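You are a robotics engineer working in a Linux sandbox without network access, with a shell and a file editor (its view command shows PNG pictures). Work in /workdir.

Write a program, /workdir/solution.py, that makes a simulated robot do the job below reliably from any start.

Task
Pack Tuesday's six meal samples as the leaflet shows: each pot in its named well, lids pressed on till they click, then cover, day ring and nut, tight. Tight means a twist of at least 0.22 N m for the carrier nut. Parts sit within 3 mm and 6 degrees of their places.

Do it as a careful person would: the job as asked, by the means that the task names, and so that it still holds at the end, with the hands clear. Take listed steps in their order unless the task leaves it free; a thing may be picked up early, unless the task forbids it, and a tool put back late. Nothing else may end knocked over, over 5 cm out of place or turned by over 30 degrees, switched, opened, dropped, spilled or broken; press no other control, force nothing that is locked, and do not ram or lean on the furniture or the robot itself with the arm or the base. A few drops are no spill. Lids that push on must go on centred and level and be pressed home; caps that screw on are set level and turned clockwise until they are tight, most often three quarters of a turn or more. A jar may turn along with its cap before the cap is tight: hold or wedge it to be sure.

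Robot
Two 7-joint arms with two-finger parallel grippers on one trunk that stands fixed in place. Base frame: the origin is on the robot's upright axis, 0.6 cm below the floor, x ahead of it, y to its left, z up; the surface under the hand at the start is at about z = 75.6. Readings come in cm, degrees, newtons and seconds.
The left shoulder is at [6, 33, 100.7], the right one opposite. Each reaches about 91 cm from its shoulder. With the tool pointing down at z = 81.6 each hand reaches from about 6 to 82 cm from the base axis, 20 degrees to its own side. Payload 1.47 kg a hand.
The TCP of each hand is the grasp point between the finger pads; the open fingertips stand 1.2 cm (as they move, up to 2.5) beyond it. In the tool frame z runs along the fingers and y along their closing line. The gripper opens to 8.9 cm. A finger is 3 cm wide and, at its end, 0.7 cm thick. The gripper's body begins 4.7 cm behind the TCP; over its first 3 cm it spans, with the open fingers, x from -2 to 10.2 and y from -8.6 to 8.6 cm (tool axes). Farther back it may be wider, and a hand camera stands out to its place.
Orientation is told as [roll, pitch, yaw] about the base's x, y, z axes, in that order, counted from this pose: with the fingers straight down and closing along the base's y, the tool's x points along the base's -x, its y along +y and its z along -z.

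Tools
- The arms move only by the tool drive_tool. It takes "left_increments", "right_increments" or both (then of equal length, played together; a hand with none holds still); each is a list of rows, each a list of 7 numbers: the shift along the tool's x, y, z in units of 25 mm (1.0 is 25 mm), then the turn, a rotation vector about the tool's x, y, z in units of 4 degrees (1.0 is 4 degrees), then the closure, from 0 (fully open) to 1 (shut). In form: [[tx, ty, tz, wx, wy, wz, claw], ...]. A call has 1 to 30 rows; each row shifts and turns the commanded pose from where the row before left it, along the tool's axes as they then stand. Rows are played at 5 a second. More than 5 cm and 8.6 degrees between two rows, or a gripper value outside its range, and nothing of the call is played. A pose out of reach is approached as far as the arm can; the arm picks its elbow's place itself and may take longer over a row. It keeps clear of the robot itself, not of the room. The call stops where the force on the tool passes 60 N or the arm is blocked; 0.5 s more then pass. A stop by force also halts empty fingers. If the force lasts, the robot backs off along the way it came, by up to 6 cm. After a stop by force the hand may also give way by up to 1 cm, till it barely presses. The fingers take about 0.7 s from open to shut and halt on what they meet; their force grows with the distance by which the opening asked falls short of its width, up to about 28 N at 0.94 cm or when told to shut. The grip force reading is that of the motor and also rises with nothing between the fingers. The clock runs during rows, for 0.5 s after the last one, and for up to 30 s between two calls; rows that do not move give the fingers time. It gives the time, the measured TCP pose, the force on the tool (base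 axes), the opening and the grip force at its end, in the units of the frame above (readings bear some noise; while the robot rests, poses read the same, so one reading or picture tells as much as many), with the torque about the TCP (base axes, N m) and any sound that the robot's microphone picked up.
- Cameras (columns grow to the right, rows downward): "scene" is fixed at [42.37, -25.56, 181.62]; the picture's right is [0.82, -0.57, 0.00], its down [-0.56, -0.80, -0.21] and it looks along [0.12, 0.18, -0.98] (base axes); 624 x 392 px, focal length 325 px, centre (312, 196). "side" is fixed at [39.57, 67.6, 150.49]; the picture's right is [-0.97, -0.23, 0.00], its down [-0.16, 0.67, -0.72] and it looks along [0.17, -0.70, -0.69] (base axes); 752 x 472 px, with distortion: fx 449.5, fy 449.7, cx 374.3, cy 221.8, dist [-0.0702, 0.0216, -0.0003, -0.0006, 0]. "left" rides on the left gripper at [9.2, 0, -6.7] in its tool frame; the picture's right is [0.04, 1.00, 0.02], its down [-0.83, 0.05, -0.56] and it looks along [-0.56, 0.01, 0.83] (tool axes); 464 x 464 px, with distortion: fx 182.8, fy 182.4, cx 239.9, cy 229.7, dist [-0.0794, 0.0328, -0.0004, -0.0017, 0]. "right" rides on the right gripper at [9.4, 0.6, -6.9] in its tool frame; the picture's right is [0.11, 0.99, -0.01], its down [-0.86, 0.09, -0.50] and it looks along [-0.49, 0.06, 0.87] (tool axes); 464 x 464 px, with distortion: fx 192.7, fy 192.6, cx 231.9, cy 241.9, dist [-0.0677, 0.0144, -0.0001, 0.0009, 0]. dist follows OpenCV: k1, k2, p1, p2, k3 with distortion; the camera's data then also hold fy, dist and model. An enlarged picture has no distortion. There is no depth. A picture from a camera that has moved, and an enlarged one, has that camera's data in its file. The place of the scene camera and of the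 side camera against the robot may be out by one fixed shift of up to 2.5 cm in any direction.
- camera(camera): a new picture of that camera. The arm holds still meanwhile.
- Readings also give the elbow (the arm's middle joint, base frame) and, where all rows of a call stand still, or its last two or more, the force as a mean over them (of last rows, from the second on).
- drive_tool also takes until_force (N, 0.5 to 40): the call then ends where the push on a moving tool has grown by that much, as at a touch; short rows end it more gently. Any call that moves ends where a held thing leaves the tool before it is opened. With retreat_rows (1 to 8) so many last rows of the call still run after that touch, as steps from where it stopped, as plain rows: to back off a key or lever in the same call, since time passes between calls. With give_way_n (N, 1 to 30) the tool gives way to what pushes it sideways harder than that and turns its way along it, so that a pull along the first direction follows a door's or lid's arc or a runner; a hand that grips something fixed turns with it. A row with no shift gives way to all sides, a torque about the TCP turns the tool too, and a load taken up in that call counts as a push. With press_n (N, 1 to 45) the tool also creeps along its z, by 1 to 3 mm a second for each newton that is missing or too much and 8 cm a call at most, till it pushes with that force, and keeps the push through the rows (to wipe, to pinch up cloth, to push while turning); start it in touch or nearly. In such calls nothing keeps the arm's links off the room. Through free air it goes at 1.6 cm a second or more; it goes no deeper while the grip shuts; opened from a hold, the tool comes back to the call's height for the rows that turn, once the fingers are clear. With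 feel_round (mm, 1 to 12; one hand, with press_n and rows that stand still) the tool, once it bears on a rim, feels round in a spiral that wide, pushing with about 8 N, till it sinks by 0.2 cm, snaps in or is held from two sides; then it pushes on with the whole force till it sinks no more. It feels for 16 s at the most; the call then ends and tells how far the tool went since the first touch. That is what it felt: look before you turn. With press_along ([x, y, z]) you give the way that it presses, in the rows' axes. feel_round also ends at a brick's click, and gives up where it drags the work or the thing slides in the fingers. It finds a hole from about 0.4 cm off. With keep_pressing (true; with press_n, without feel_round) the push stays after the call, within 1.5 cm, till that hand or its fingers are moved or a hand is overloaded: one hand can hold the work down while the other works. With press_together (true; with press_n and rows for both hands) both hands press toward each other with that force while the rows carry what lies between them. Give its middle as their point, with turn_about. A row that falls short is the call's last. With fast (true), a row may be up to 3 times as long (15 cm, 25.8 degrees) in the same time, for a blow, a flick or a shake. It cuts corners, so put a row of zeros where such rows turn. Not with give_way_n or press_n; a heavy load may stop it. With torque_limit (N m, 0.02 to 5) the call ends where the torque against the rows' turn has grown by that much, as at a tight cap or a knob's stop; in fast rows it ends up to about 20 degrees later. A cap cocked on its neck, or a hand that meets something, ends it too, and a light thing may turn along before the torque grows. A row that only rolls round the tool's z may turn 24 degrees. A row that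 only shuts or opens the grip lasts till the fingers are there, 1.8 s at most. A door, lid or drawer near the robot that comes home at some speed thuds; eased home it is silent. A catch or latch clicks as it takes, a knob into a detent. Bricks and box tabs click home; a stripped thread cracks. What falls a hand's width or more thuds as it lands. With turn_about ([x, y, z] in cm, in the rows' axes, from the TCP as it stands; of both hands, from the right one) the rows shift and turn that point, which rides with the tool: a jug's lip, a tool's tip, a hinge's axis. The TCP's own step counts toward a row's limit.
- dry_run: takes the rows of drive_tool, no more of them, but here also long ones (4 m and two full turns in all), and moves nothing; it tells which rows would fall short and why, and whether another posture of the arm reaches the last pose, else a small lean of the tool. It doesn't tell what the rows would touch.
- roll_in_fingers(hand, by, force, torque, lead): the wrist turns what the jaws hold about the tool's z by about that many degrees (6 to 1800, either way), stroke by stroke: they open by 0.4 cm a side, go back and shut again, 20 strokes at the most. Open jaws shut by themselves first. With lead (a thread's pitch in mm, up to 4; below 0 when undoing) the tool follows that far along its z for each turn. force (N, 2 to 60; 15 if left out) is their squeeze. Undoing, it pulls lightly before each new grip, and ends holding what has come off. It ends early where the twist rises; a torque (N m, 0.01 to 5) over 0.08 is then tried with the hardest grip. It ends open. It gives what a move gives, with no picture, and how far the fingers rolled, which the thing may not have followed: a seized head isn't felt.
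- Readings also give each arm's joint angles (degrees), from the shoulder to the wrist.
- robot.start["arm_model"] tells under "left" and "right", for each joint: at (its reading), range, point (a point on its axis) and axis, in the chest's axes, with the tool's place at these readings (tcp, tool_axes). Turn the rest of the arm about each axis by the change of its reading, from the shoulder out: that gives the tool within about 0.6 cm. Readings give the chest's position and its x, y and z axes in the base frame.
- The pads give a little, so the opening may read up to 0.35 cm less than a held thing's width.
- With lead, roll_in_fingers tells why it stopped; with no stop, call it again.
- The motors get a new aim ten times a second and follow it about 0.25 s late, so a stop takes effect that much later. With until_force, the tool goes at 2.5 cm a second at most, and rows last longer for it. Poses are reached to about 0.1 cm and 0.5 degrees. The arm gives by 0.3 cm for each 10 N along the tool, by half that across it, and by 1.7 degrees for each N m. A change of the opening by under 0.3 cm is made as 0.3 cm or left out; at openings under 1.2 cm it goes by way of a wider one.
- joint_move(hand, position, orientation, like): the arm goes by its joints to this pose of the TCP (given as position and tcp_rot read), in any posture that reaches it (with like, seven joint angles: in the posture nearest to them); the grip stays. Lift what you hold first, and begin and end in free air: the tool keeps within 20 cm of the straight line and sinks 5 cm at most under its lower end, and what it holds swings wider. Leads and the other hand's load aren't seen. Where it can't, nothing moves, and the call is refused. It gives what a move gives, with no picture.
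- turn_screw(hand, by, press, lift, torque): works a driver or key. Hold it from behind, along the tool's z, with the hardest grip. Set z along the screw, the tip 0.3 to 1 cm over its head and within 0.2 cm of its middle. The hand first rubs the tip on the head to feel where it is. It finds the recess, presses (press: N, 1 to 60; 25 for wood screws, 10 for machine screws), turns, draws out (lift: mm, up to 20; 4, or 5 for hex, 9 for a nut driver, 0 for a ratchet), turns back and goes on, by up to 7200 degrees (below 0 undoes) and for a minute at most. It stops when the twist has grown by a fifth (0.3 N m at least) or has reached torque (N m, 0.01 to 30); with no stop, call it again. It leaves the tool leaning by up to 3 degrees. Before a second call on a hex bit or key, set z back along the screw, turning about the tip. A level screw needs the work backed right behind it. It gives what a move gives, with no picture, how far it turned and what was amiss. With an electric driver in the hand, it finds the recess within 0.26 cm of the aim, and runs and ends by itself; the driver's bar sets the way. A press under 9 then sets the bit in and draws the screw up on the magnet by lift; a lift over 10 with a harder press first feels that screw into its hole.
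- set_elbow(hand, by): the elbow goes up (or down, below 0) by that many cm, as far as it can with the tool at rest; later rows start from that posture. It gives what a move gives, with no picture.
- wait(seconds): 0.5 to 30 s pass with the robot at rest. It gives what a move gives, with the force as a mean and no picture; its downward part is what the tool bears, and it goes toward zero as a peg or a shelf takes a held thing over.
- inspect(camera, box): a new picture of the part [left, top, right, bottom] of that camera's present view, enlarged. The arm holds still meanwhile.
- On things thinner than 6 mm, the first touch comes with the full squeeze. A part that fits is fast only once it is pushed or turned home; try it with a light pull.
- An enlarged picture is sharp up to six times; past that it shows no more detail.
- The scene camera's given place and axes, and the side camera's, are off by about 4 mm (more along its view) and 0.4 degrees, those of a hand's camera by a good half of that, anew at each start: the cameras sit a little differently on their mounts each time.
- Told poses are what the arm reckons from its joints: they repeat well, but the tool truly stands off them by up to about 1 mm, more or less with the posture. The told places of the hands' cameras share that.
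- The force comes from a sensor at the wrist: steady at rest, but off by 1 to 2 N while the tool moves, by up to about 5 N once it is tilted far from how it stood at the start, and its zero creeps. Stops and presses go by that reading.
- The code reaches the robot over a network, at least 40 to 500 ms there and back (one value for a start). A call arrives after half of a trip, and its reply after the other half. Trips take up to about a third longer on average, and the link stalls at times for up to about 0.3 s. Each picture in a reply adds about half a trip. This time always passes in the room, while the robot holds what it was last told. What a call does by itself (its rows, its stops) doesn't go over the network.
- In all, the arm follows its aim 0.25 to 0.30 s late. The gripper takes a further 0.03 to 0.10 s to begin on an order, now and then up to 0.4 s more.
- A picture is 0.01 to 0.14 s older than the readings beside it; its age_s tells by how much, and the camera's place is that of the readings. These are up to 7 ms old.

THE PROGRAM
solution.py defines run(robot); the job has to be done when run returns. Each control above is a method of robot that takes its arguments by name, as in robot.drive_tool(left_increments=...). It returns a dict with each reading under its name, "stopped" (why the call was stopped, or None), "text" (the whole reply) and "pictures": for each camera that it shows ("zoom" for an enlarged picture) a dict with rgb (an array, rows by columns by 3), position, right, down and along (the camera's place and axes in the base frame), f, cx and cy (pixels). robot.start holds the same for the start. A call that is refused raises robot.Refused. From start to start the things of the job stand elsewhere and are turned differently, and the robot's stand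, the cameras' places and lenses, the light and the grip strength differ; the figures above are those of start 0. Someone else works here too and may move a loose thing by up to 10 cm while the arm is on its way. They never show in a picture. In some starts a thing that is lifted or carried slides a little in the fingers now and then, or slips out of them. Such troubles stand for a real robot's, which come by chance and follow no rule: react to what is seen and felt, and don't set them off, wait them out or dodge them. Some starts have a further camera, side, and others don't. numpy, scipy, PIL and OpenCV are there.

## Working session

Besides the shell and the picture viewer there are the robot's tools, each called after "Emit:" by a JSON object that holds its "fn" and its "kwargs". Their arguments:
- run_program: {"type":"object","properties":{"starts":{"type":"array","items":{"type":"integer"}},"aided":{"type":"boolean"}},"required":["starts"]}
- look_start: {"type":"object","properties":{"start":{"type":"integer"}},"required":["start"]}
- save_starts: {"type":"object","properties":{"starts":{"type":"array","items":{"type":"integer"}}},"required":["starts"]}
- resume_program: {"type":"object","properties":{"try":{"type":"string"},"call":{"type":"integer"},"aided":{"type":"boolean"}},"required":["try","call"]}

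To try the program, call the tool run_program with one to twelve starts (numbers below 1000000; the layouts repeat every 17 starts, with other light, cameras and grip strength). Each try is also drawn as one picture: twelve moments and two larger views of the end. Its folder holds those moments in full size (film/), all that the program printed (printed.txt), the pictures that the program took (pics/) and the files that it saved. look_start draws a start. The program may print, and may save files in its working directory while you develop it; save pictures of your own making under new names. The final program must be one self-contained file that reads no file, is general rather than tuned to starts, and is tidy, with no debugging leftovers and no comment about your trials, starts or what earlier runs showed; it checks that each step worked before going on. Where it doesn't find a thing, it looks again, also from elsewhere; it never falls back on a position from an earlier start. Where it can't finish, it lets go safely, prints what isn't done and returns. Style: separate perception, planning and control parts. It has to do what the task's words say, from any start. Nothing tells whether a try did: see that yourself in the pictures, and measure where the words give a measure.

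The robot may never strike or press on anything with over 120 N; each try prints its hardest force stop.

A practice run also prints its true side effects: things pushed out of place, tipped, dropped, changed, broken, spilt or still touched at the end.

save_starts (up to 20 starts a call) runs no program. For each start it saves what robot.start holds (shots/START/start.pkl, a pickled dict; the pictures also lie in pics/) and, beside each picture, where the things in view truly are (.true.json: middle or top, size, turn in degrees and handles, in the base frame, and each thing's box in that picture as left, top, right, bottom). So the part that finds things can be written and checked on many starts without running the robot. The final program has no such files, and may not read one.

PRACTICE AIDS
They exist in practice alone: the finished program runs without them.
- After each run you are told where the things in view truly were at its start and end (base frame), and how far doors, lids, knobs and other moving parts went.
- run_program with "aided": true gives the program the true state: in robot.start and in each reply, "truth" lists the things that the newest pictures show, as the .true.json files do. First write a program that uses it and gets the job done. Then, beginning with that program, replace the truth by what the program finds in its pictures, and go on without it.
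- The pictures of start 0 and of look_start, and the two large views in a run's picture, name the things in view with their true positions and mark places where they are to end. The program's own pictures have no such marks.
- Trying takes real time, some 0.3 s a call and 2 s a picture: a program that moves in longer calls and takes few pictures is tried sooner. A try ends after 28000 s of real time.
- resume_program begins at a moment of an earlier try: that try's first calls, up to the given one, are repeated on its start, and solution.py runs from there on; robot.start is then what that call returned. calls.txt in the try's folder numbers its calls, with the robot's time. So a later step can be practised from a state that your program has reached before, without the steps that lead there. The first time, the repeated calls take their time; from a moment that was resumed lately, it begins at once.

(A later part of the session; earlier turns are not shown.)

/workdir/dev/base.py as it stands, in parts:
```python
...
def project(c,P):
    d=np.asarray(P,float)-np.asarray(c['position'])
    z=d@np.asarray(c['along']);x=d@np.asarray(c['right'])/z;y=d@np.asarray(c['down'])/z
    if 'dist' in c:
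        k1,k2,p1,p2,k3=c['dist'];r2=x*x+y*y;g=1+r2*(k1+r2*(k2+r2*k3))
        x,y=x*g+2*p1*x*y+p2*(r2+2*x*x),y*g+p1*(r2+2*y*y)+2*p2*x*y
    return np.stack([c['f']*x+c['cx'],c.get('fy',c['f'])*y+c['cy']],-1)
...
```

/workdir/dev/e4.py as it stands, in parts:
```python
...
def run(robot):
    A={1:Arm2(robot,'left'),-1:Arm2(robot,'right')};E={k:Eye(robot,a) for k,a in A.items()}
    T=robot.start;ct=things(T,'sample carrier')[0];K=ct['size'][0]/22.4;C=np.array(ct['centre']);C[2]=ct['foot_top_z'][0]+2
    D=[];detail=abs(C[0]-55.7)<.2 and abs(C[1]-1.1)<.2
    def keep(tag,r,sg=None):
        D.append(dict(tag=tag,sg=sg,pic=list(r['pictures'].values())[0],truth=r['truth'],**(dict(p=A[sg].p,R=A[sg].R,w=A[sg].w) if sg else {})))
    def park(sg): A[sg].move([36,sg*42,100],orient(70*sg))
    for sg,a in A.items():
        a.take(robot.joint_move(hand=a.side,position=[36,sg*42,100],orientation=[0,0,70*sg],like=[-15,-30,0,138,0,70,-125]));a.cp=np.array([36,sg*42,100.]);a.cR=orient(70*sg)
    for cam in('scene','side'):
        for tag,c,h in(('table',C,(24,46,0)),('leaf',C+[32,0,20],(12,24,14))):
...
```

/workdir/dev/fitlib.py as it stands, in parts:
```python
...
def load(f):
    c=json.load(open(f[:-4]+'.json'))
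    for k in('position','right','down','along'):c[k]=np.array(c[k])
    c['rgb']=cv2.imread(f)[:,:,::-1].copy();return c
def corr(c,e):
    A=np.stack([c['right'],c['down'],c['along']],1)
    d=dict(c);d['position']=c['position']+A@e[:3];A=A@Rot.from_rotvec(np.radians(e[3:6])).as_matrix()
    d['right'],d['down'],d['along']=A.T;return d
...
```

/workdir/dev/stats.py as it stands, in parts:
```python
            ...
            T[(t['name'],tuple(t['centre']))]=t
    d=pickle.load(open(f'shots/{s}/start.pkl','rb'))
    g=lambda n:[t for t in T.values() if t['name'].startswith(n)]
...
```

Emit:
{"fn": "run_program", "kwargs": {"starts": [6,8,16,1,15,5], "aided": true}}

```text
start 6: the program ran to its end; ended at 128 s after 85 calls; force stops 0; side effects: none; picture: runs/008_start6/film.png
truly, at the start (base frame, cm): sample carrier middle [55.7, 1.1, 81.4], turned -93.0 degrees; soup sample pot middle [52.5, 36.6, 78.5], turned -12.0 degrees; stew sample pot middle [52.3, -14.2, 78.5], turned 152.0 degrees; peas sample pot middle [51.1, 27.0, 78.5], turned -106.0 degrees; mash sample pot middle [49.5, -34.0, 78.5], turned 177.0 degrees; carrots sample pot middle [51.4, 17.5, 78.5], turned 15.0 degrees; berries sample pot middle [50.4, -26.0, 78.5], turned -63.0 degrees; carrier cover middle [66.0, 25.6, 76.5], turned 108.0 degrees; tuesday ring middle [59.1, -25.0, 76.1], turned -69.0 degrees; sample lid middle [43.4, 20.3, 76.3], turned -48.0 degrees; sample lid middle [43.4, 35.1, 76.3], turned -146.0 degrees; sample lid middle [42.6, 27.8, 76.3], turned -100.0 degrees; sample lid middle [40.4, -32.9, 76.3], turned -127.0 degrees; sample lid middle [44.3, -14.8, 76.3], turned 152.0 degrees; sample lid middle [40.9, -22.6, 76.3], turned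 -34.0 degrees; carrier nut middle [66.5, -21.4, 76.5], turned -81.0 degrees
truly, at the end (base frame, cm): sample carrier middle [55.7, 1.1, 81.4], turned -93.0 degrees; soup sample pot middle [52.5, 36.6, 78.5], turned -12.0 degrees; stew sample pot middle [52.3, -14.2, 78.5], turned 152.0 degrees; peas sample pot middle [51.1, 27.0, 78.5], turned -106.0 degrees; mash sample pot middle [49.5, -34.0, 78.5], turned 177.0 degrees; carrots sample pot middle [51.4, 17.5, 78.5], turned 15.0 degrees; berries sample pot middle [50.4, -26.0, 78.5], turned -63.0 degrees; carrier cover middle [66.0, 25.6, 76.5], turned 108.0 degrees; tuesday ring middle [59.1, -25.0, 76.1], turned -69.0 degrees; sample lid middle [43.4, 20.3, 76.3], turned -48.0 degrees; sample lid middle [43.4, 35.1, 76.3], turned -146.0 degrees; sample lid middle [42.6, 27.8, 76.3], turned -100.0 degrees; sample lid middle [40.4, -32.9, 76.3], turned -127.0 degrees; sample lid middle [44.3, -14.8, 76.3], turned 152.0 degrees; sample lid middle [40.9, -22.6, 76.3], turned -34.0 degrees; carrier nut middle [66.5, -21.4, 76.5], turned -81.0 degrees

start 8: the program ran to its end; ended at 37 s after 24 calls; force stops 0; side effects: none; picture: runs/008_start8/film.png
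truly, at the start (base frame, cm): sample carrier middle [54.3, 4.3, 80.9], turned 4.0 degrees; soup sample pot middle [48.5, 36.3, 78.1], turned 146.0 degrees; stew sample pot middle [48.6, -27.8, 78.1], turned -5.0 degrees; peas sample pot middle [50.8, -20.0, 78.1], turned 119.0 degrees; mash sample pot middle [50.7, 19.4, 78.1], turned 12.0 degrees; carrots sample pot middle [47.9, 27.9, 78.1], turned 118.0 degrees; berries sample pot middle [50.0, -11.6, 78.1], turned -7.0 degrees; carrier cover middle [60.7, 29.4, 76.1], turned -103.0 degrees; tuesday ring middle [57.8, -22.1, 75.8], turned -158.0 degrees; sample lid middle [39.4, 20.1, 76.0], turned 4.0 degrees; sample lid middle [38.6, 39.6, 76.0], turned 154.0 degrees; sample lid middle [38.8, 30.5, 76.0], turned -27.0 degrees; sample lid middle [38.4, -29.7, 76.0], turned -89.0 degrees; sample lid middle [40.6, -10.4, 76.0], turned 130.0 degrees; sample lid middle [38.1, -21.7, 76.0], turned 58.0 degrees; carrier nut middle [64.8, -19.0, 76.1], turned -82.0 degrees
truly, at the end (base frame, cm): sample carrier middle [54.3, 4.3, 80.9], turned 4.0 degrees; soup sample pot middle [48.5, 36.3, 78.1], turned 146.0 degrees; stew sample pot middle [48.6, -27.8, 78.1], turned -5.0 degrees; peas sample pot middle [50.8, -20.0, 78.1], turned 119.0 degrees; mash sample pot middle [50.7, 19.4, 78.1], turned 12.0 degrees; carrots sample pot middle [47.9, 27.9, 78.1], turned 118.0 degrees; berries sample pot middle [50.0, -11.6, 78.1], turned -7.0 degrees; carrier cover middle [60.7, 29.4, 76.1], turned -103.0 degrees; tuesday ring middle [57.8, -22.1, 75.8], turned -158.0 degrees; sample lid middle [39.4, 20.1, 76.0], turned 4.0 degrees; sample lid middle [38.6, 39.6, 76.0], turned 154.0 degrees; sample lid middle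 [38.8, 30.5, 76.0], turned -27.0 degrees; sample lid middle [38.4, -29.7, 76.0], turned -89.0 degrees; sample lid middle [40.6, -10.4, 76.0], turned 130.0 degrees; sample lid middle [38.1, -21.7, 76.0], turned 58.0 degrees; carrier nut middle [64.8, -19.0, 76.1], turned -82.0 degrees

start 16: the program ran to its end; ended at 36 s after 24 calls; force stops 0; side effects: none; picture: runs/008_start16/film.png
truly, at the start (base frame, cm): sample carrier middle [47.3, 10.3, 81.6], turned -97.0 degrees; soup sample pot middle [45.6, -5.5, 78.8], turned 171.0 degrees; stew sample pot middle [42.4, 34.9, 78.8], turned -102.0 degrees; peas sample pot middle [41.7, -22.1, 78.8], turned -15.0 degrees; mash sample pot middle [44.7, 26.1, 78.8], turned -77.0 degrees; carrots sample pot middle [41.3, 45.6, 78.8], turned -173.0 degrees; berries sample pot middle [42.9, -12.9, 78.8], turned -18.0 degrees; carrier cover middle [56.6, -21.4, 76.8], turned -147.0 degrees; tuesday ring middle [55.1, 34.3, 76.5], turned -6.0 degrees; sample lid middle [32.3, -22.1, 76.7], turned -28.0 degrees; sample lid middle [35.2, -7.3, 76.7], turned 76.0 degrees; sample lid middle [34.4, -15.4, 76.7], turned -2.0 degrees; sample lid middle [36.3, 26.6, 76.7], turned -8.0 degrees; sample lid middle [34.0, 43.7, 76.7], turned 93.0 degrees; sample lid middle [33.1, 34.1, 76.7], turned -86.0 degrees; carrier nut middle [61.1, 41.0, 76.8], turned 2.0 degrees
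truly, at the end (base frame, cm): sample carrier middle [47.3, 10.3, 81.6], turned -97.0 degrees; soup sample pot middle [45.6, -5.5, 78.8], turned 171.0 degrees; stew sample pot middle [42.4, 34.9, 78.8], turned -102.0 degrees; peas sample pot middle [41.7, -22.1, 78.8], turned -15.0 degrees; mash sample pot middle [44.7, 26.1, 78.8], turned -77.0 degrees; carrots sample pot middle [41.3, 45.6, 78.8], turned -173.0 degrees; berries sample pot middle [42.9, -12.9, 78.8], turned -18.0 degrees; carrier cover middle [56.6, -21.4, 76.8], turned -147.0 degrees; tuesday ring middle [55.1, 34.3, 76.5], turned -6.0 degrees; sample lid middle [32.3, -22.1, 76.7], turned -28.0 degrees; sample lid middle [35.2, -7.3, 76.7], turned 76.0 degrees; sample lid middle [34.4, -15.4, 76.7], turned -2.0 degrees; sample lid middle [36.3, 26.6, 76.7], turned -8.0 degrees; sample lid middle [34.0, 43.7, 76.7], turned 93.0 degrees; sample lid middle [33.1, 34.1, 76.7], turned -86.0 degrees; carrier nut middle [61.1, 41.0, 76.8], turned 2.0 degrees

start 1: the program ran to its end; ended at 37 s after 24 calls; force stops 0; side effects: none; picture: runs/008_start1/film.png
truly, at the start (base frame, cm): sample carrier middle [57.4, 19.5, 80.0], turned -73.0 degrees; soup sample pot middle [50.1, 1.3, 77.4], turned -102.0 degrees; stew sample pot middle [50.7, -6.5, 77.4], turned -3.0 degrees; peas sample pot middle [47.4, 43.9, 77.4], turned -148.0 degrees; mash sample pot middle [50.8, -14.1, 77.4], turned 36.0 degrees; carrots sample pot middle [49.0, 33.3, 77.4], turned 83.0 degrees; berries sample pot middle [49.1, 50.5, 77.4], turned -39.0 degrees; carrier cover middle [59.6, 43.7, 75.6], turned -35.0 degrees; tuesday ring middle [61.3, -5.5, 75.3], turned 168.0 degrees;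 sample lid middle [42.4, 33.2, 75.5], turned 136.0 degrees; sample lid middle [39.8, 50.8, 75.5], turned 106.0 degrees; sample lid middle [41.1, 40.8, 75.5], turned -74.0 degrees; sample lid middle [43.4, -14.9, 75.5], turned 3.0 degrees; sample lid middle [42.5, 1.8, 75.5], turned 146.0 degrees; sample lid middle [42.3, -6.3, 75.5], turned -116.0 degrees; carrier nut middle [66.9, 0.6, 75.6], turned 176.0 degrees
truly, at the end (base frame, cm): sample carrier middle [57.4, 19.5, 80.0], turned -73.0 degrees; soup sample pot middle [50.1, 1.3, 77.4], turned -102.0 degrees; stew sample pot middle [50.7, -6.5, 77.4], turned -3.0 degrees; peas sample pot middle [47.4, 43.9, 77.4], turned -148.0 degrees; mash sample pot middle [50.8, -14.1, 77.4], turned 36.0 degrees; carrots sample pot middle [49.0, 33.3, 77.4], turned 83.0 degrees; berries sample pot middle [49.1, 50.5, 77.4], turned -39.0 degrees; carrier cover middle [59.6, 43.7, 75.6], turned -35.0 degrees; tuesday ring middle [61.3, -5.5, 75.3], turned 168.0 degrees; sample lid middle [42.4, 33.2, 75.5], turned 136.0 degrees; sample lid middle [39.8, 50.8, 75.5], turned 106.0 degrees; sample lid middle [41.1, 40.8, 75.5], turned -74.0 degrees; sample lid middle [43.4, -14.9, 75.5], turned 3.0 degrees; sample lid middle [42.5, 1.8, 75.5], turned 146.0 degrees; sample lid middle [42.3, -6.3, 75.5], turned -116.0 degrees; carrier nut middle [66.9, 0.6, 75.6], turned 176.0 degrees

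start 15: the program ran to its end; ended at 35 s after 24 calls; force stops 0; side effects: none; picture: runs/008_start15/film.png
truly, at the start (base frame, cm): sample carrier middle [66.0, 10.1, 80.4], turned -106.0 degrees; soup sample pot middle [62.9, -17.3, 77.9], turned 99.0 degrees; stew sample pot middle [57.4, 34.2, 77.9], turned -174.0 degrees; peas sample pot middle [61.4, 39.7, 77.9], turned 133.0 degrees; mash sample pot middle [56.3, 27.8, 77.9], turned -176.0 degrees; carrots sample pot middle [65.0, -25.0, 77.9], turned -15.0 degrees; berries sample pot middle [59.5, -10.3, 77.9], turned -122.0 degrees; carrier cover middle [70.3, 32.6, 76.2], turned -7.0 degrees; tuesday ring middle [69.8, -15.1, 75.9], turned 112.0 degrees; sample lid middle [49.7, 27.2, 76.0], turned 146.0 degrees; sample lid middle [49.8, 42.4, 76.0], turned 76.0 degrees; sample lid middle [50.3, 35.3, 76.0], turned -158.0 degrees; sample lid middle [56.7, -25.4, 76.0], turned 116.0 degrees; sample lid middle [51.3, -11.9, 76.0], turned 107.0 degrees; sample lid middle [55.5, -18.7, 76.0], turned 75.0 degrees; carrier nut middle [74.8, -10.0, 76.2], turned 177.0 degrees
truly, at the end (base frame, cm): sample carrier middle [66.0, 10.1, 80.4], turned -106.0 degrees; soup sample pot middle [62.9, -17.3, 77.9], turned 99.0 degrees; stew sample pot middle [57.4, 34.2, 77.9], turned -174.0 degrees; peas sample pot middle [61.4, 39.7, 77.9], turned 133.0 degrees; mash sample pot middle [56.3, 27.8, 77.9], turned -176.0 degrees; carrots sample pot middle [65.0, -25.0, 77.9], turned -15.0 degrees; berries sample pot middle [59.5, -10.3, 77.9], turned -122.0 degrees; carrier cover middle [70.3, 32.6, 76.2], turned -7.0 degrees; tuesday ring middle [69.8, -15.1, 75.9], turned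 112.0 degrees; sample lid middle [49.7, 27.2, 76.0], turned 146.0 degrees; sample lid middle [49.8, 42.4, 76.0], turned 76.0 degrees; sample lid middle [50.3, 35.3, 76.0], turned -158.0 degrees; sample lid middle [56.7, -25.4, 76.0], turned 116.0 degrees; sample lid middle [51.3, -11.9, 76.0], turned 107.0 degrees; sample lid middle [55.5, -18.7, 76.0], turned 75.0 degrees; carrier nut middle [74.8, -10.0, 76.2], turned 177.0 degrees

start 5: the program ran to its end; ended at 34 s after 24 calls; force stops 0; side effects: none; picture: runs/008_start5/film.png
truly, at the start (base frame, cm): sample carrier middle [47.5, 8.4, 80.3], turned -101.0 degrees; soup sample pot middle [50.6, -26.8, 77.5], turned -135.0 degrees; stew sample pot middle [44.5, 34.6, 77.5], turned -14.0 degrees; peas sample pot middle [45.3, 42.3, 77.5], turned 157.0 degrees; mash sample pot middle [43.1, 23.6, 77.5], turned -132.0 degrees; carrots sample pot middle [46.3, -9.3, 77.5], turned -140.0 degrees; berries sample pot middle [49.4, -16.5, 77.5], turned -61.0 degrees; carrier cover middle [55.6, 31.7, 75.5], turned 70.0 degrees; tuesday ring middle [56.0, -16.7, 75.2], turned -12.0 degrees; sample lid middle [34.4, 22.9, 75.4], turned -21.0 degrees; sample lid middle [35.0, 40.0, 75.4], turned 39.0 degrees; sample lid middle [34.5, 30.9, 75.4], turned -43.0 degrees; sample lid middle [41.1, -26.9, 75.4], turned 11.0 degrees; sample lid middle [36.7, -10.8, 75.4], turned 160.0 degrees; sample lid middle [40.7, -19.6, 75.4], turned 52.0 degrees; carrier nut middle [64.9, -10.5, 75.5], turned 134.0 degrees
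truly, at the end (base frame, cm): sample carrier middle [47.5, 8.4, 80.3], turned -101.0 degrees; soup sample pot middle [50.6, -26.8, 77.5], turned -135.0 degrees; stew sample pot middle [44.5, 34.6, 77.5], turned -14.0 degrees; peas sample pot middle [45.3, 42.3, 77.5], turned 157.0 degrees; mash sample pot middle [43.1, 23.6, 77.5], turned -132.0 degrees; carrots sample pot middle [46.3, -9.3, 77.5], turned -140.0 degrees; berries sample pot middle [49.4, -16.5, 77.5], turned -61.0 degrees; carrier cover middle [55.6, 31.7, 75.5], turned 70.0 degrees; tuesday ring middle [56.0, -16.7, 75.2], turned -12.0 degrees; sample lid middle [34.4, 22.9, 75.4], turned -21.0 degrees; sample lid middle [35.0, 40.0, 75.4], turned 39.0 degrees; sample lid middle [34.5, 30.9, 75.4], turned -43.0 degrees; sample lid middle [41.1, -26.9, 75.4], turned 11.0 degrees; sample lid middle [36.7, -10.8, 75.4], turned 160.0 degrees; sample lid middle [40.7, -19.6, 75.4], turned 52.0 degrees; carrier nut middle [64.9, -10.5, 75.5], turned 134.0 degrees
```

```bash
cd /workdir; ls runs runs/*_start6
```

```text
runs:
002_start0
005_start0
006_start0
007_start2
007_start5
008_start1
008_start15
008_start16
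008_start5
008_start6
008_start8

runs/008_start6:
calls.txt
data.pkl
film
film.png
pics
printed.txt
solution.py
```

```bash
cd /workdir; cat > dev/show.py <<'E'
import sys,pickle,cv2,numpy as np
def mont(ims,cols,out,maxw=1900):
    h=max(i.shape[0] for i in ims);w=max(i.shape[1] for i in ims);rows=-(-len(ims)//cols)
    W=np.zeros((h*rows,w*cols,3),np.uint8)
    for k,i in enumerate(ims):W[k//cols*h:k//cols*h+i.shape[0],k%cols*w:k%cols*w+i.shape[1]]=i
    if W.shape[1]>maxw:W=cv2.resize(W,None,fx=maxw/W.shape[1],fy=maxw/W.shape[1],interpolation=cv2.INTER_AREA)
    cv2.imwrite(out,W[:,:,::-1])
E
python3 -c "
import sys;sys.path.insert(0,'dev')
from show import *
D=pickle.load(open('runs/008_start6/data.pkl','rb'))['D']
print([(i,d['tag']) for i,d in enumerate(D) if d['tag'] in('stand','grip')])
mont([d['pic']['rgb'] for d in D if d['tag'] in('stand','grip')],4,'out/m1.png')
"
```

```text
[(17, 'stand'), (18, 'stand'), (35, 'stand'), (36, 'stand'), (37, 'grip'), (38, 'grip'), (39, 'grip'), (40, 'grip')]
```

View /workdir/out/m1.png

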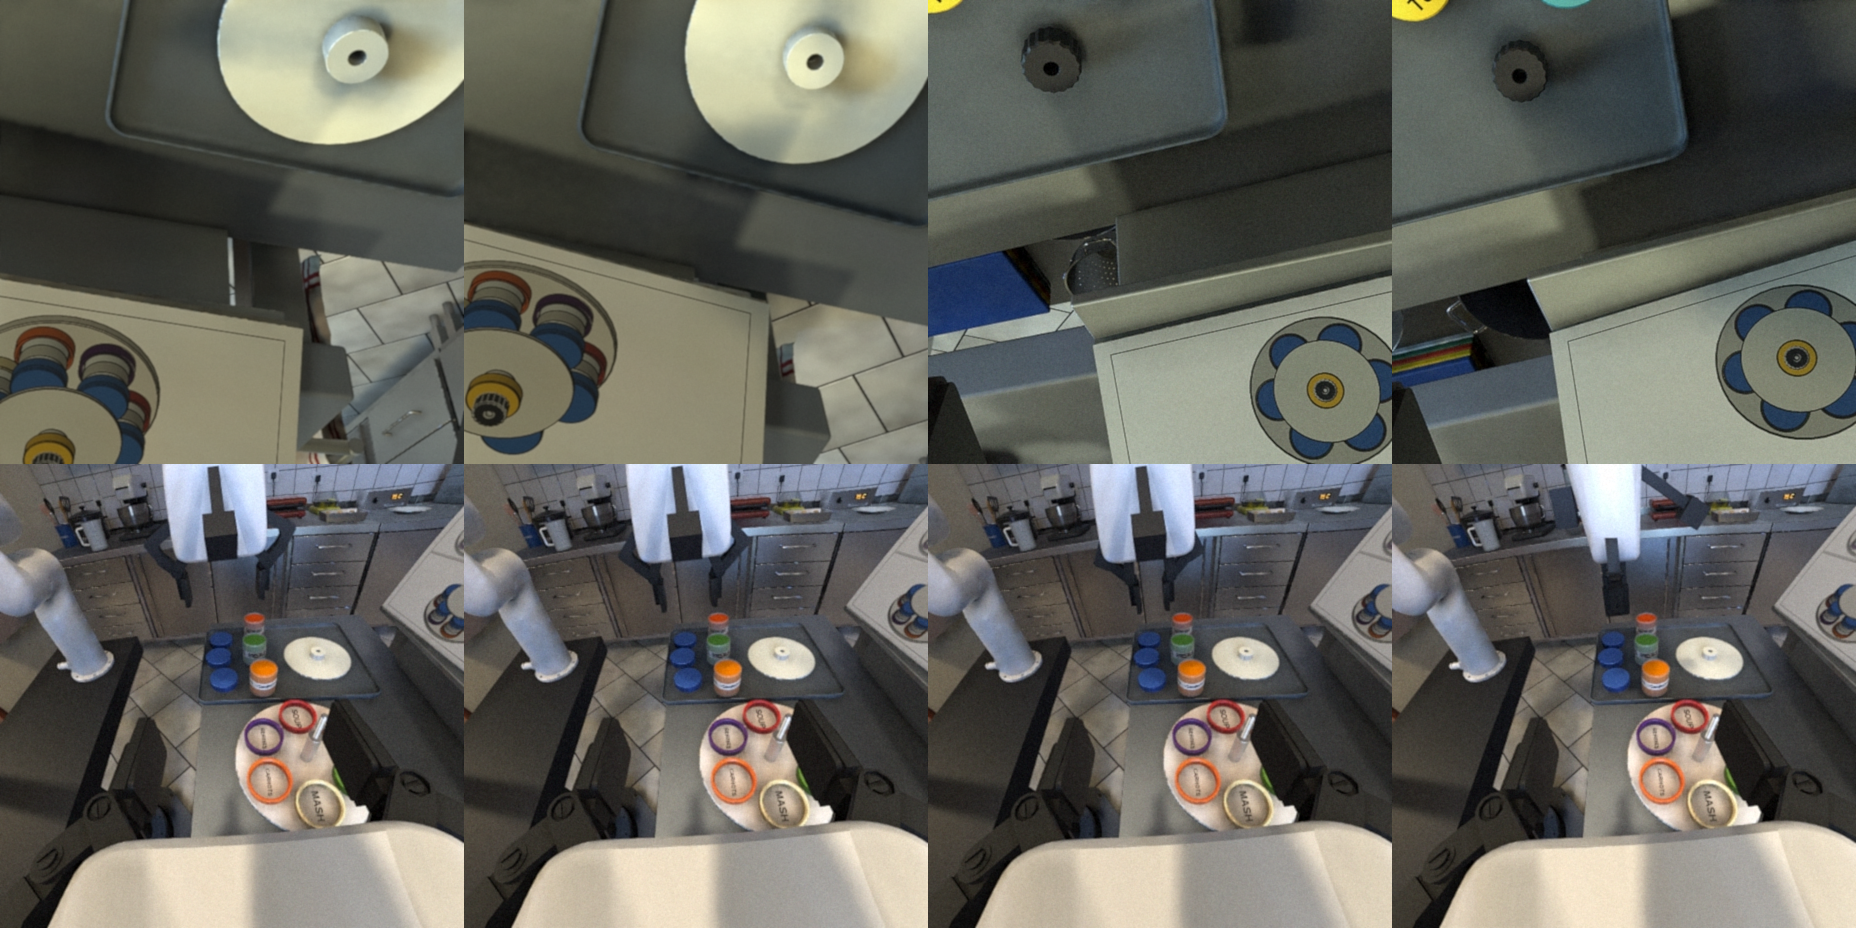

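```bash
cd /workdir; cat > dev/g1.py <<'E'
from fitlib import *
from show import mont
D=pickle.load(open('runs/008_start6/data.pkl','rb'))['D']
ims=[]
for i in(37,38,39,40):
    d=D[i];s=22;u,v=np.meshgrid(np.arange(-9,12,1/s),np.arange(-14,4,1/s))
    T=np.stack([0*u+.7,u,v],-1) if i<40 else np.stack([u,0*u,v],-1)
    uv=project(d['pic'],d['p']+T@d['R'].T).astype(np.float32)-.5
    im=cv2.remap(d['pic']['rgb'],uv[...,0],uv[...,1],cv2.INTER_CUBIC);im=(255*(im/255)**.5).astype(np.uint8)
    for x in range(-8,12,1):
        for z in range(-14,4,1):cv2.circle(im,((x+9)*s,(z+14)*s),2 if x%5==0 and z%5==0 else 0,(255,0,0),-1)
    ims.append(im)
def ray(c,u,v):d=c['along']+c['right']*(u-c['cx'])/c['f']+c['down']*(v-c['cy'])/c['f'];return c['position'],d/np.linalg.norm(d)
def tri(*rs):
    A=sum(np.eye(3)-np.outer(d,d) for p,d in rs);b=sum((np.eye(3)-np.outer(d,d))@p for p,d in rs);return np.linalg.solve(A,b).round(1)
print('board left',tri(ray(D[17]['pic'],303,328),ray(D[18]['pic'],768-464,303)))
print('board right',tri(ray(D[35]['pic'],1093-928,343),ray(D[36]['pic'],1551-1392,331)))
print('ledge right',tri(ray(D[35]['pic'],1071-928,302),ray(D[36]['pic'],1528-1392,279)))
mont(ims,4,'out/m1.png')
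ims=[]
for s in(6,8,16,1,15,5):
    D=pickle.load(open(f'runs/008_start{s}/data.pkl','rb'))['D'];ims+=[D[3]['pic']['rgb'][:,100:650]]
mont(ims,3,'out/m2.png')
E
python3 dev/g1.py
```

```text
board left [74.5 23.5 90.3]
board right [ 75.8 -22.6  90. ]
ledge right [ 72.7 -22.6  89. ]
```

View /workdir/out/m1.png

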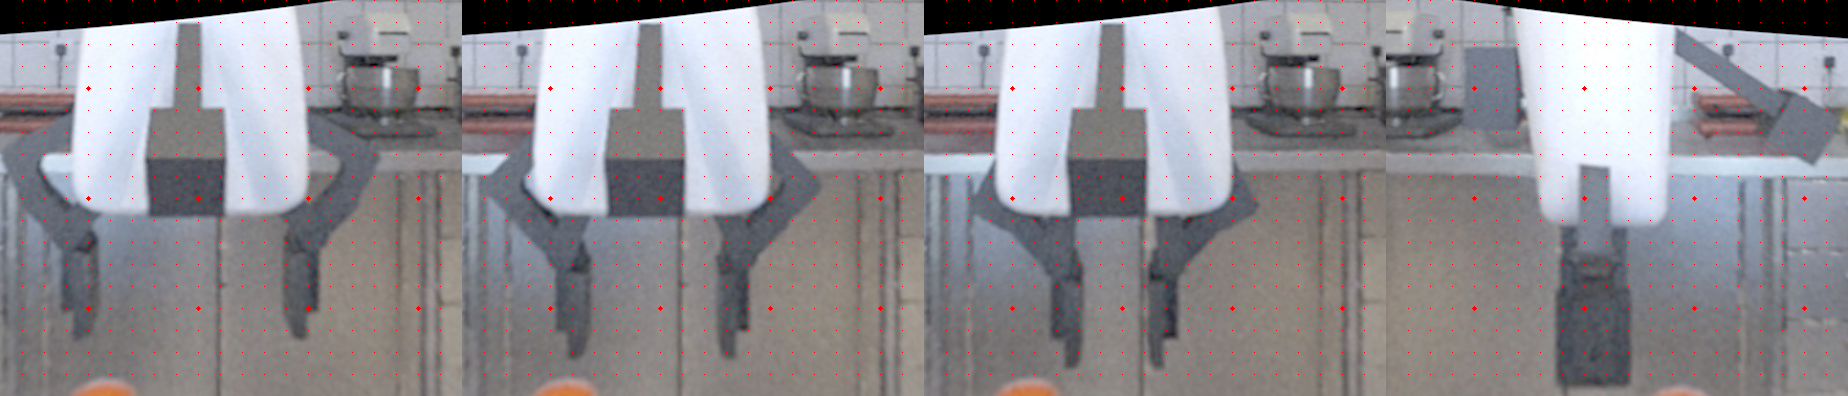

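View /workdir/out/m2.png

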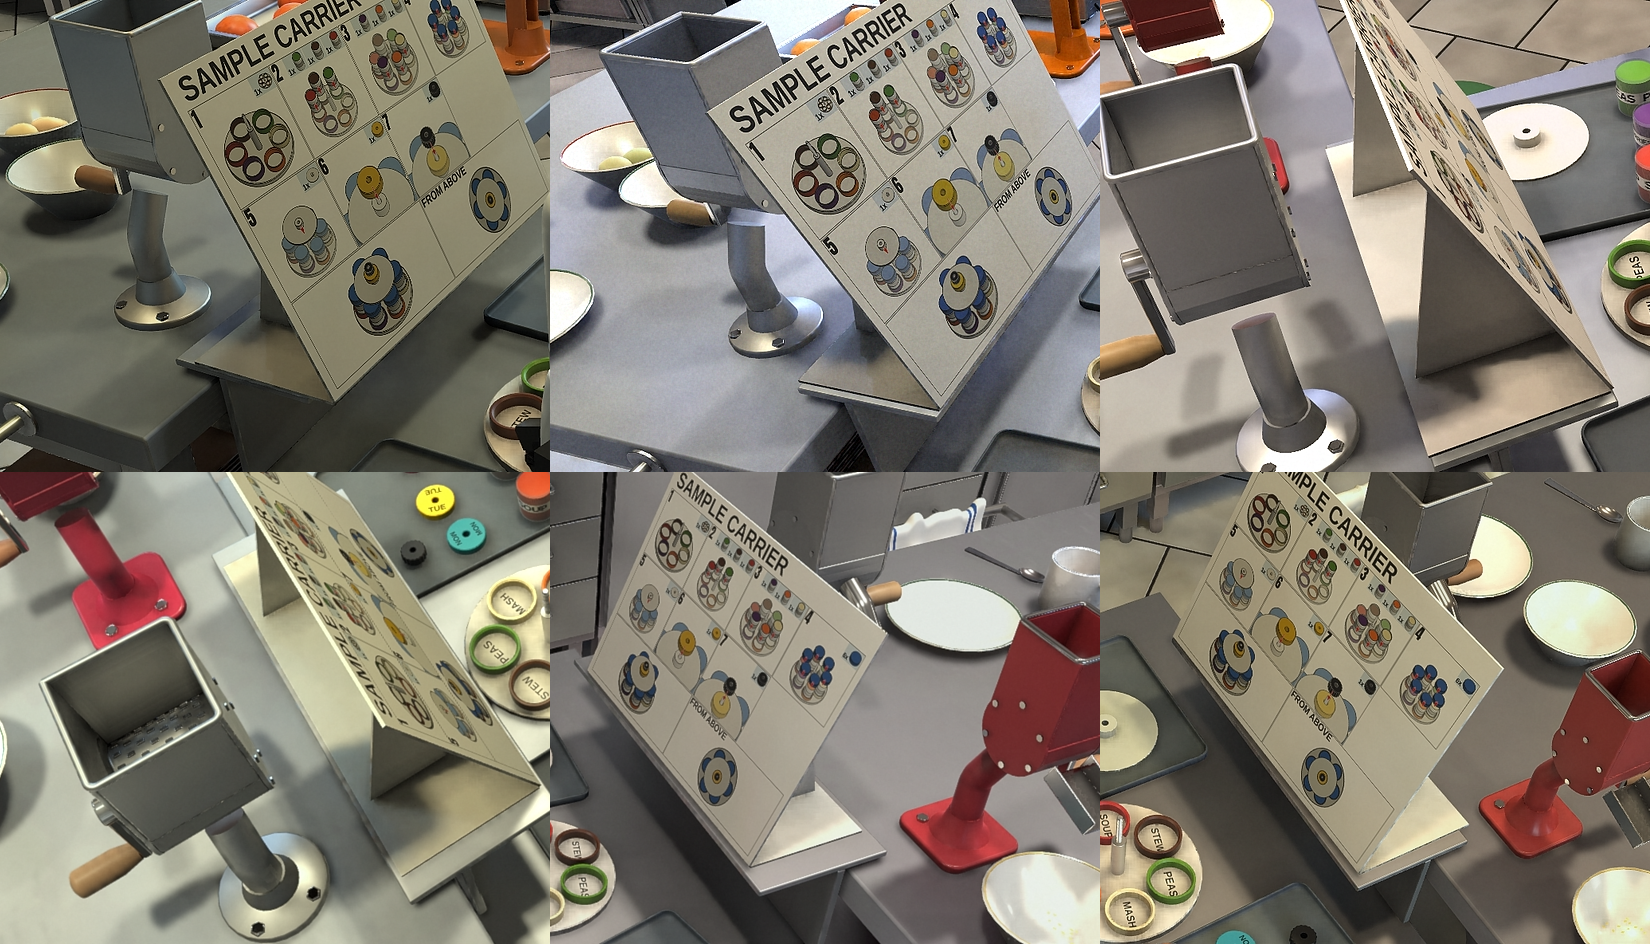

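```bash
cd /workdir; cat > dev/o1.py <<'E'
from fitlib import *
from show import mont
import os
def reg(s,cam='scene'):
    d=pickle.load(open(f'shots/{s}/start.pkl','rb'));c=d['pictures'][cam]
    T=json.load(open(f'shots/{s}/pics/000_{cam}.true.json'))['things']
    U=[t for t in T if 'sample carrier' not in t['name']]
    P=np.array([t['centre'] for t in U]);uv=np.array([[(t['box'][0]+t['box'][2])/2,(t['box'][1]+t['box'][3])/2] for t in U])
    r=least_squares(lambda e:np.r_[(project(corr(c,e),P)-uv).ravel(),e[3:]*.7,e[:3]*.1],np.zeros(6),loss='soft_l1',f_scale=.5)
    return corr(c,r.x),T
def ortho(c,C,z,s=5,xr=(-26,36),yr=(-46,46)):
    y,x=np.meshgrid(C[1]+np.arange(yr[1],yr[0],-1/s),C[0]+np.arange(xr[1],xr[0],-1/s))
    uv=project(c,np.stack([x,y,0*x+z],-1)).astype(np.float32)-.5
    return cv2.remap(c['rgb'],uv[...,0],uv[...,1],cv2.INTER_CUBIC)
if __name__=='__main__':
  ims=[]
  for l in range(17):
    O=[];H=[]
    for s in [s for s in map(int,os.listdir('shots')) if s%17==l]:
        c,T=reg(s);ct=[t for t in json.load(open(f'shots/{s}/pics/000_left.true.json'))['things']+T if t['name']=='sample carrier'][0]
        for L,z in((O,1),(H,14.5)):
            o=ortho(c,ct['centre'],ct['foot_top_z'][0]+z).astype(float);L.append(o/np.median(o.reshape(-1,3),0)*110)
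    o=np.sort(O,0)[(len(O)-1)//2];h=np.sort(H,0)[(len(O)-1)//2]
    o[:110,100:360]=h[:110,100:360];o=np.clip(o,0,255).astype(np.uint8)
    for x in(15,20,25):cv2.line(o,(215,(36-x)*5),(245,(36-x)*5),(255,0,0))
    cv2.putText(o,str(l),(5,20),0,.7,(255,255,0),2);ims.append(o)
  mont(ims[:8]+ims[9:],4,'out/m1.png')
E
python3 dev/o1.py
```

```text
Traceback (most recent call last):
  File "/workdir/dev/o1.py", line 20, in <module>
    c,T=reg(s);ct=[t for t in json.load(open(f'shots/{s}/pics/000_left.true.json'))['things']+T if t['name']=='sample carrier'][0]
        ~~~^^^
  File "/workdir/dev/o1.py", line 8, in reg
    P=np.array([t['centre'] for t in U]);uv=np.array([[(t['box'][0]+t['box'][2])/2,(t['box'][1]+t['box'][3])/2] for t in U])
                                                        ~^^^^^^^
KeyError: 'box'
```

View /workdir/out/m1.png

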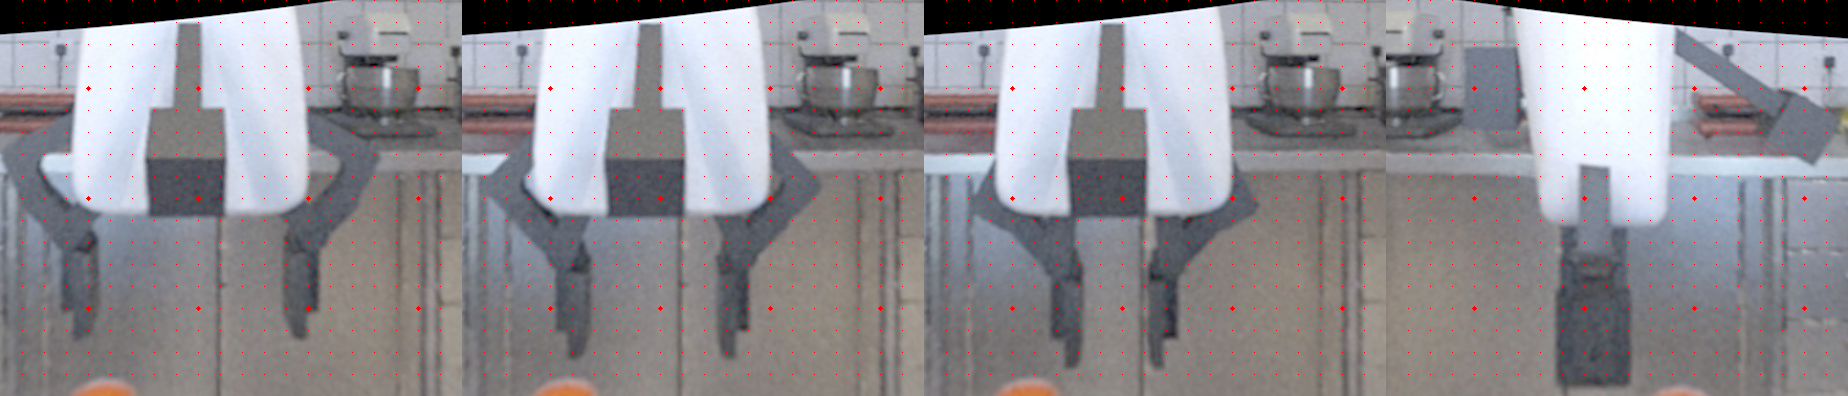

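```bash
cd /workdir; sed -i "s/if 'sample carrier' not in t\['name'\]\]/if 'sample carrier' not in t['name'] and 'box' in t]/" dev/o1.py; python3 dev/o1.py && cp out/m1.png out/m3.png
```

```text
(no output)
```

View /workdir/out/m3.png

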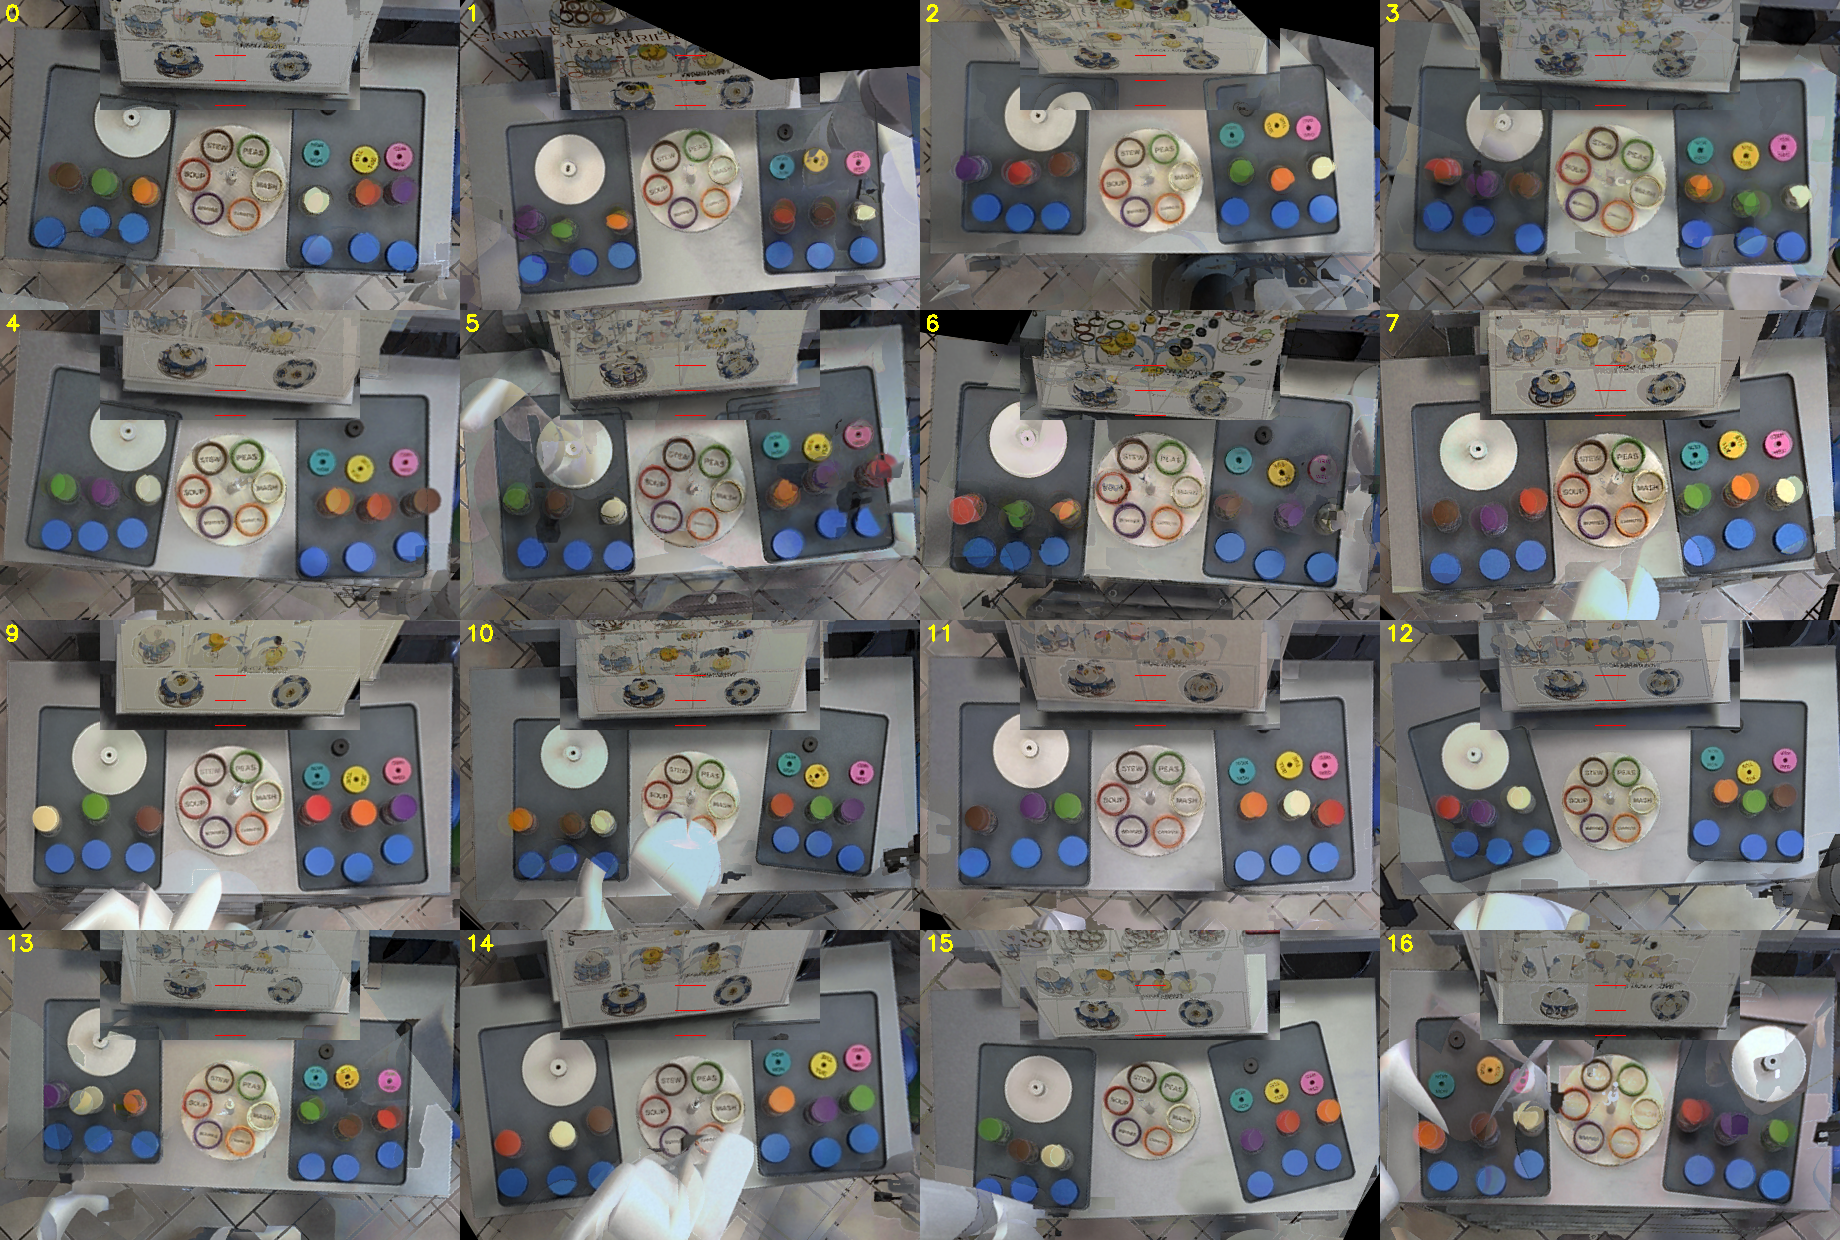

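```bash
cd /workdir; python3 -c "
import sys;sys.path.insert(0,'dev')
from show import *
D=pickle.load(open('runs/008_start6/data.pkl','rb'))['D']
print([(i,d['tag']) for i,d in enumerate(D)])
mont([D[i]['pic']['rgb'] for i in(8,10,23,11,14,29,32,34)],4,'out/m1.png')
"
```

```text
[(0, 'scenetable'), (1, 'sceneleaf'), (2, 'sidetable'), (3, 'sideleaf'), (4, 'tray'), (5, 'carrier'), (6, 'carrier'), (7, 'carrier'), (8, 'pot'), (9, 'pot'), (10, 'pot'), (11, 'lid'), (12, 'lid'), (13, 'lid'), (14, 'cover'), (15, 'cover'), (16, 'cover'), (17, 'stand'), (18, 'stand'), (19, 'tray'), (20, 'carrier'), (21, 'carrier'), (22, 'carrier'), (23, 'pot'), (24, 'pot'), (25, 'pot'), (26, 'lid'), (27, 'lid'), (28, 'lid'), (29, 'ring'), (30, 'ring'), (31, 'ring'), (32, 'nut'), (33, 'nut'), (34, 'nut'), (35, 'stand'), (36, 'stand'), (37, 'grip'), (38, 'grip'), (39, 'grip'), (40, 'grip')]
```

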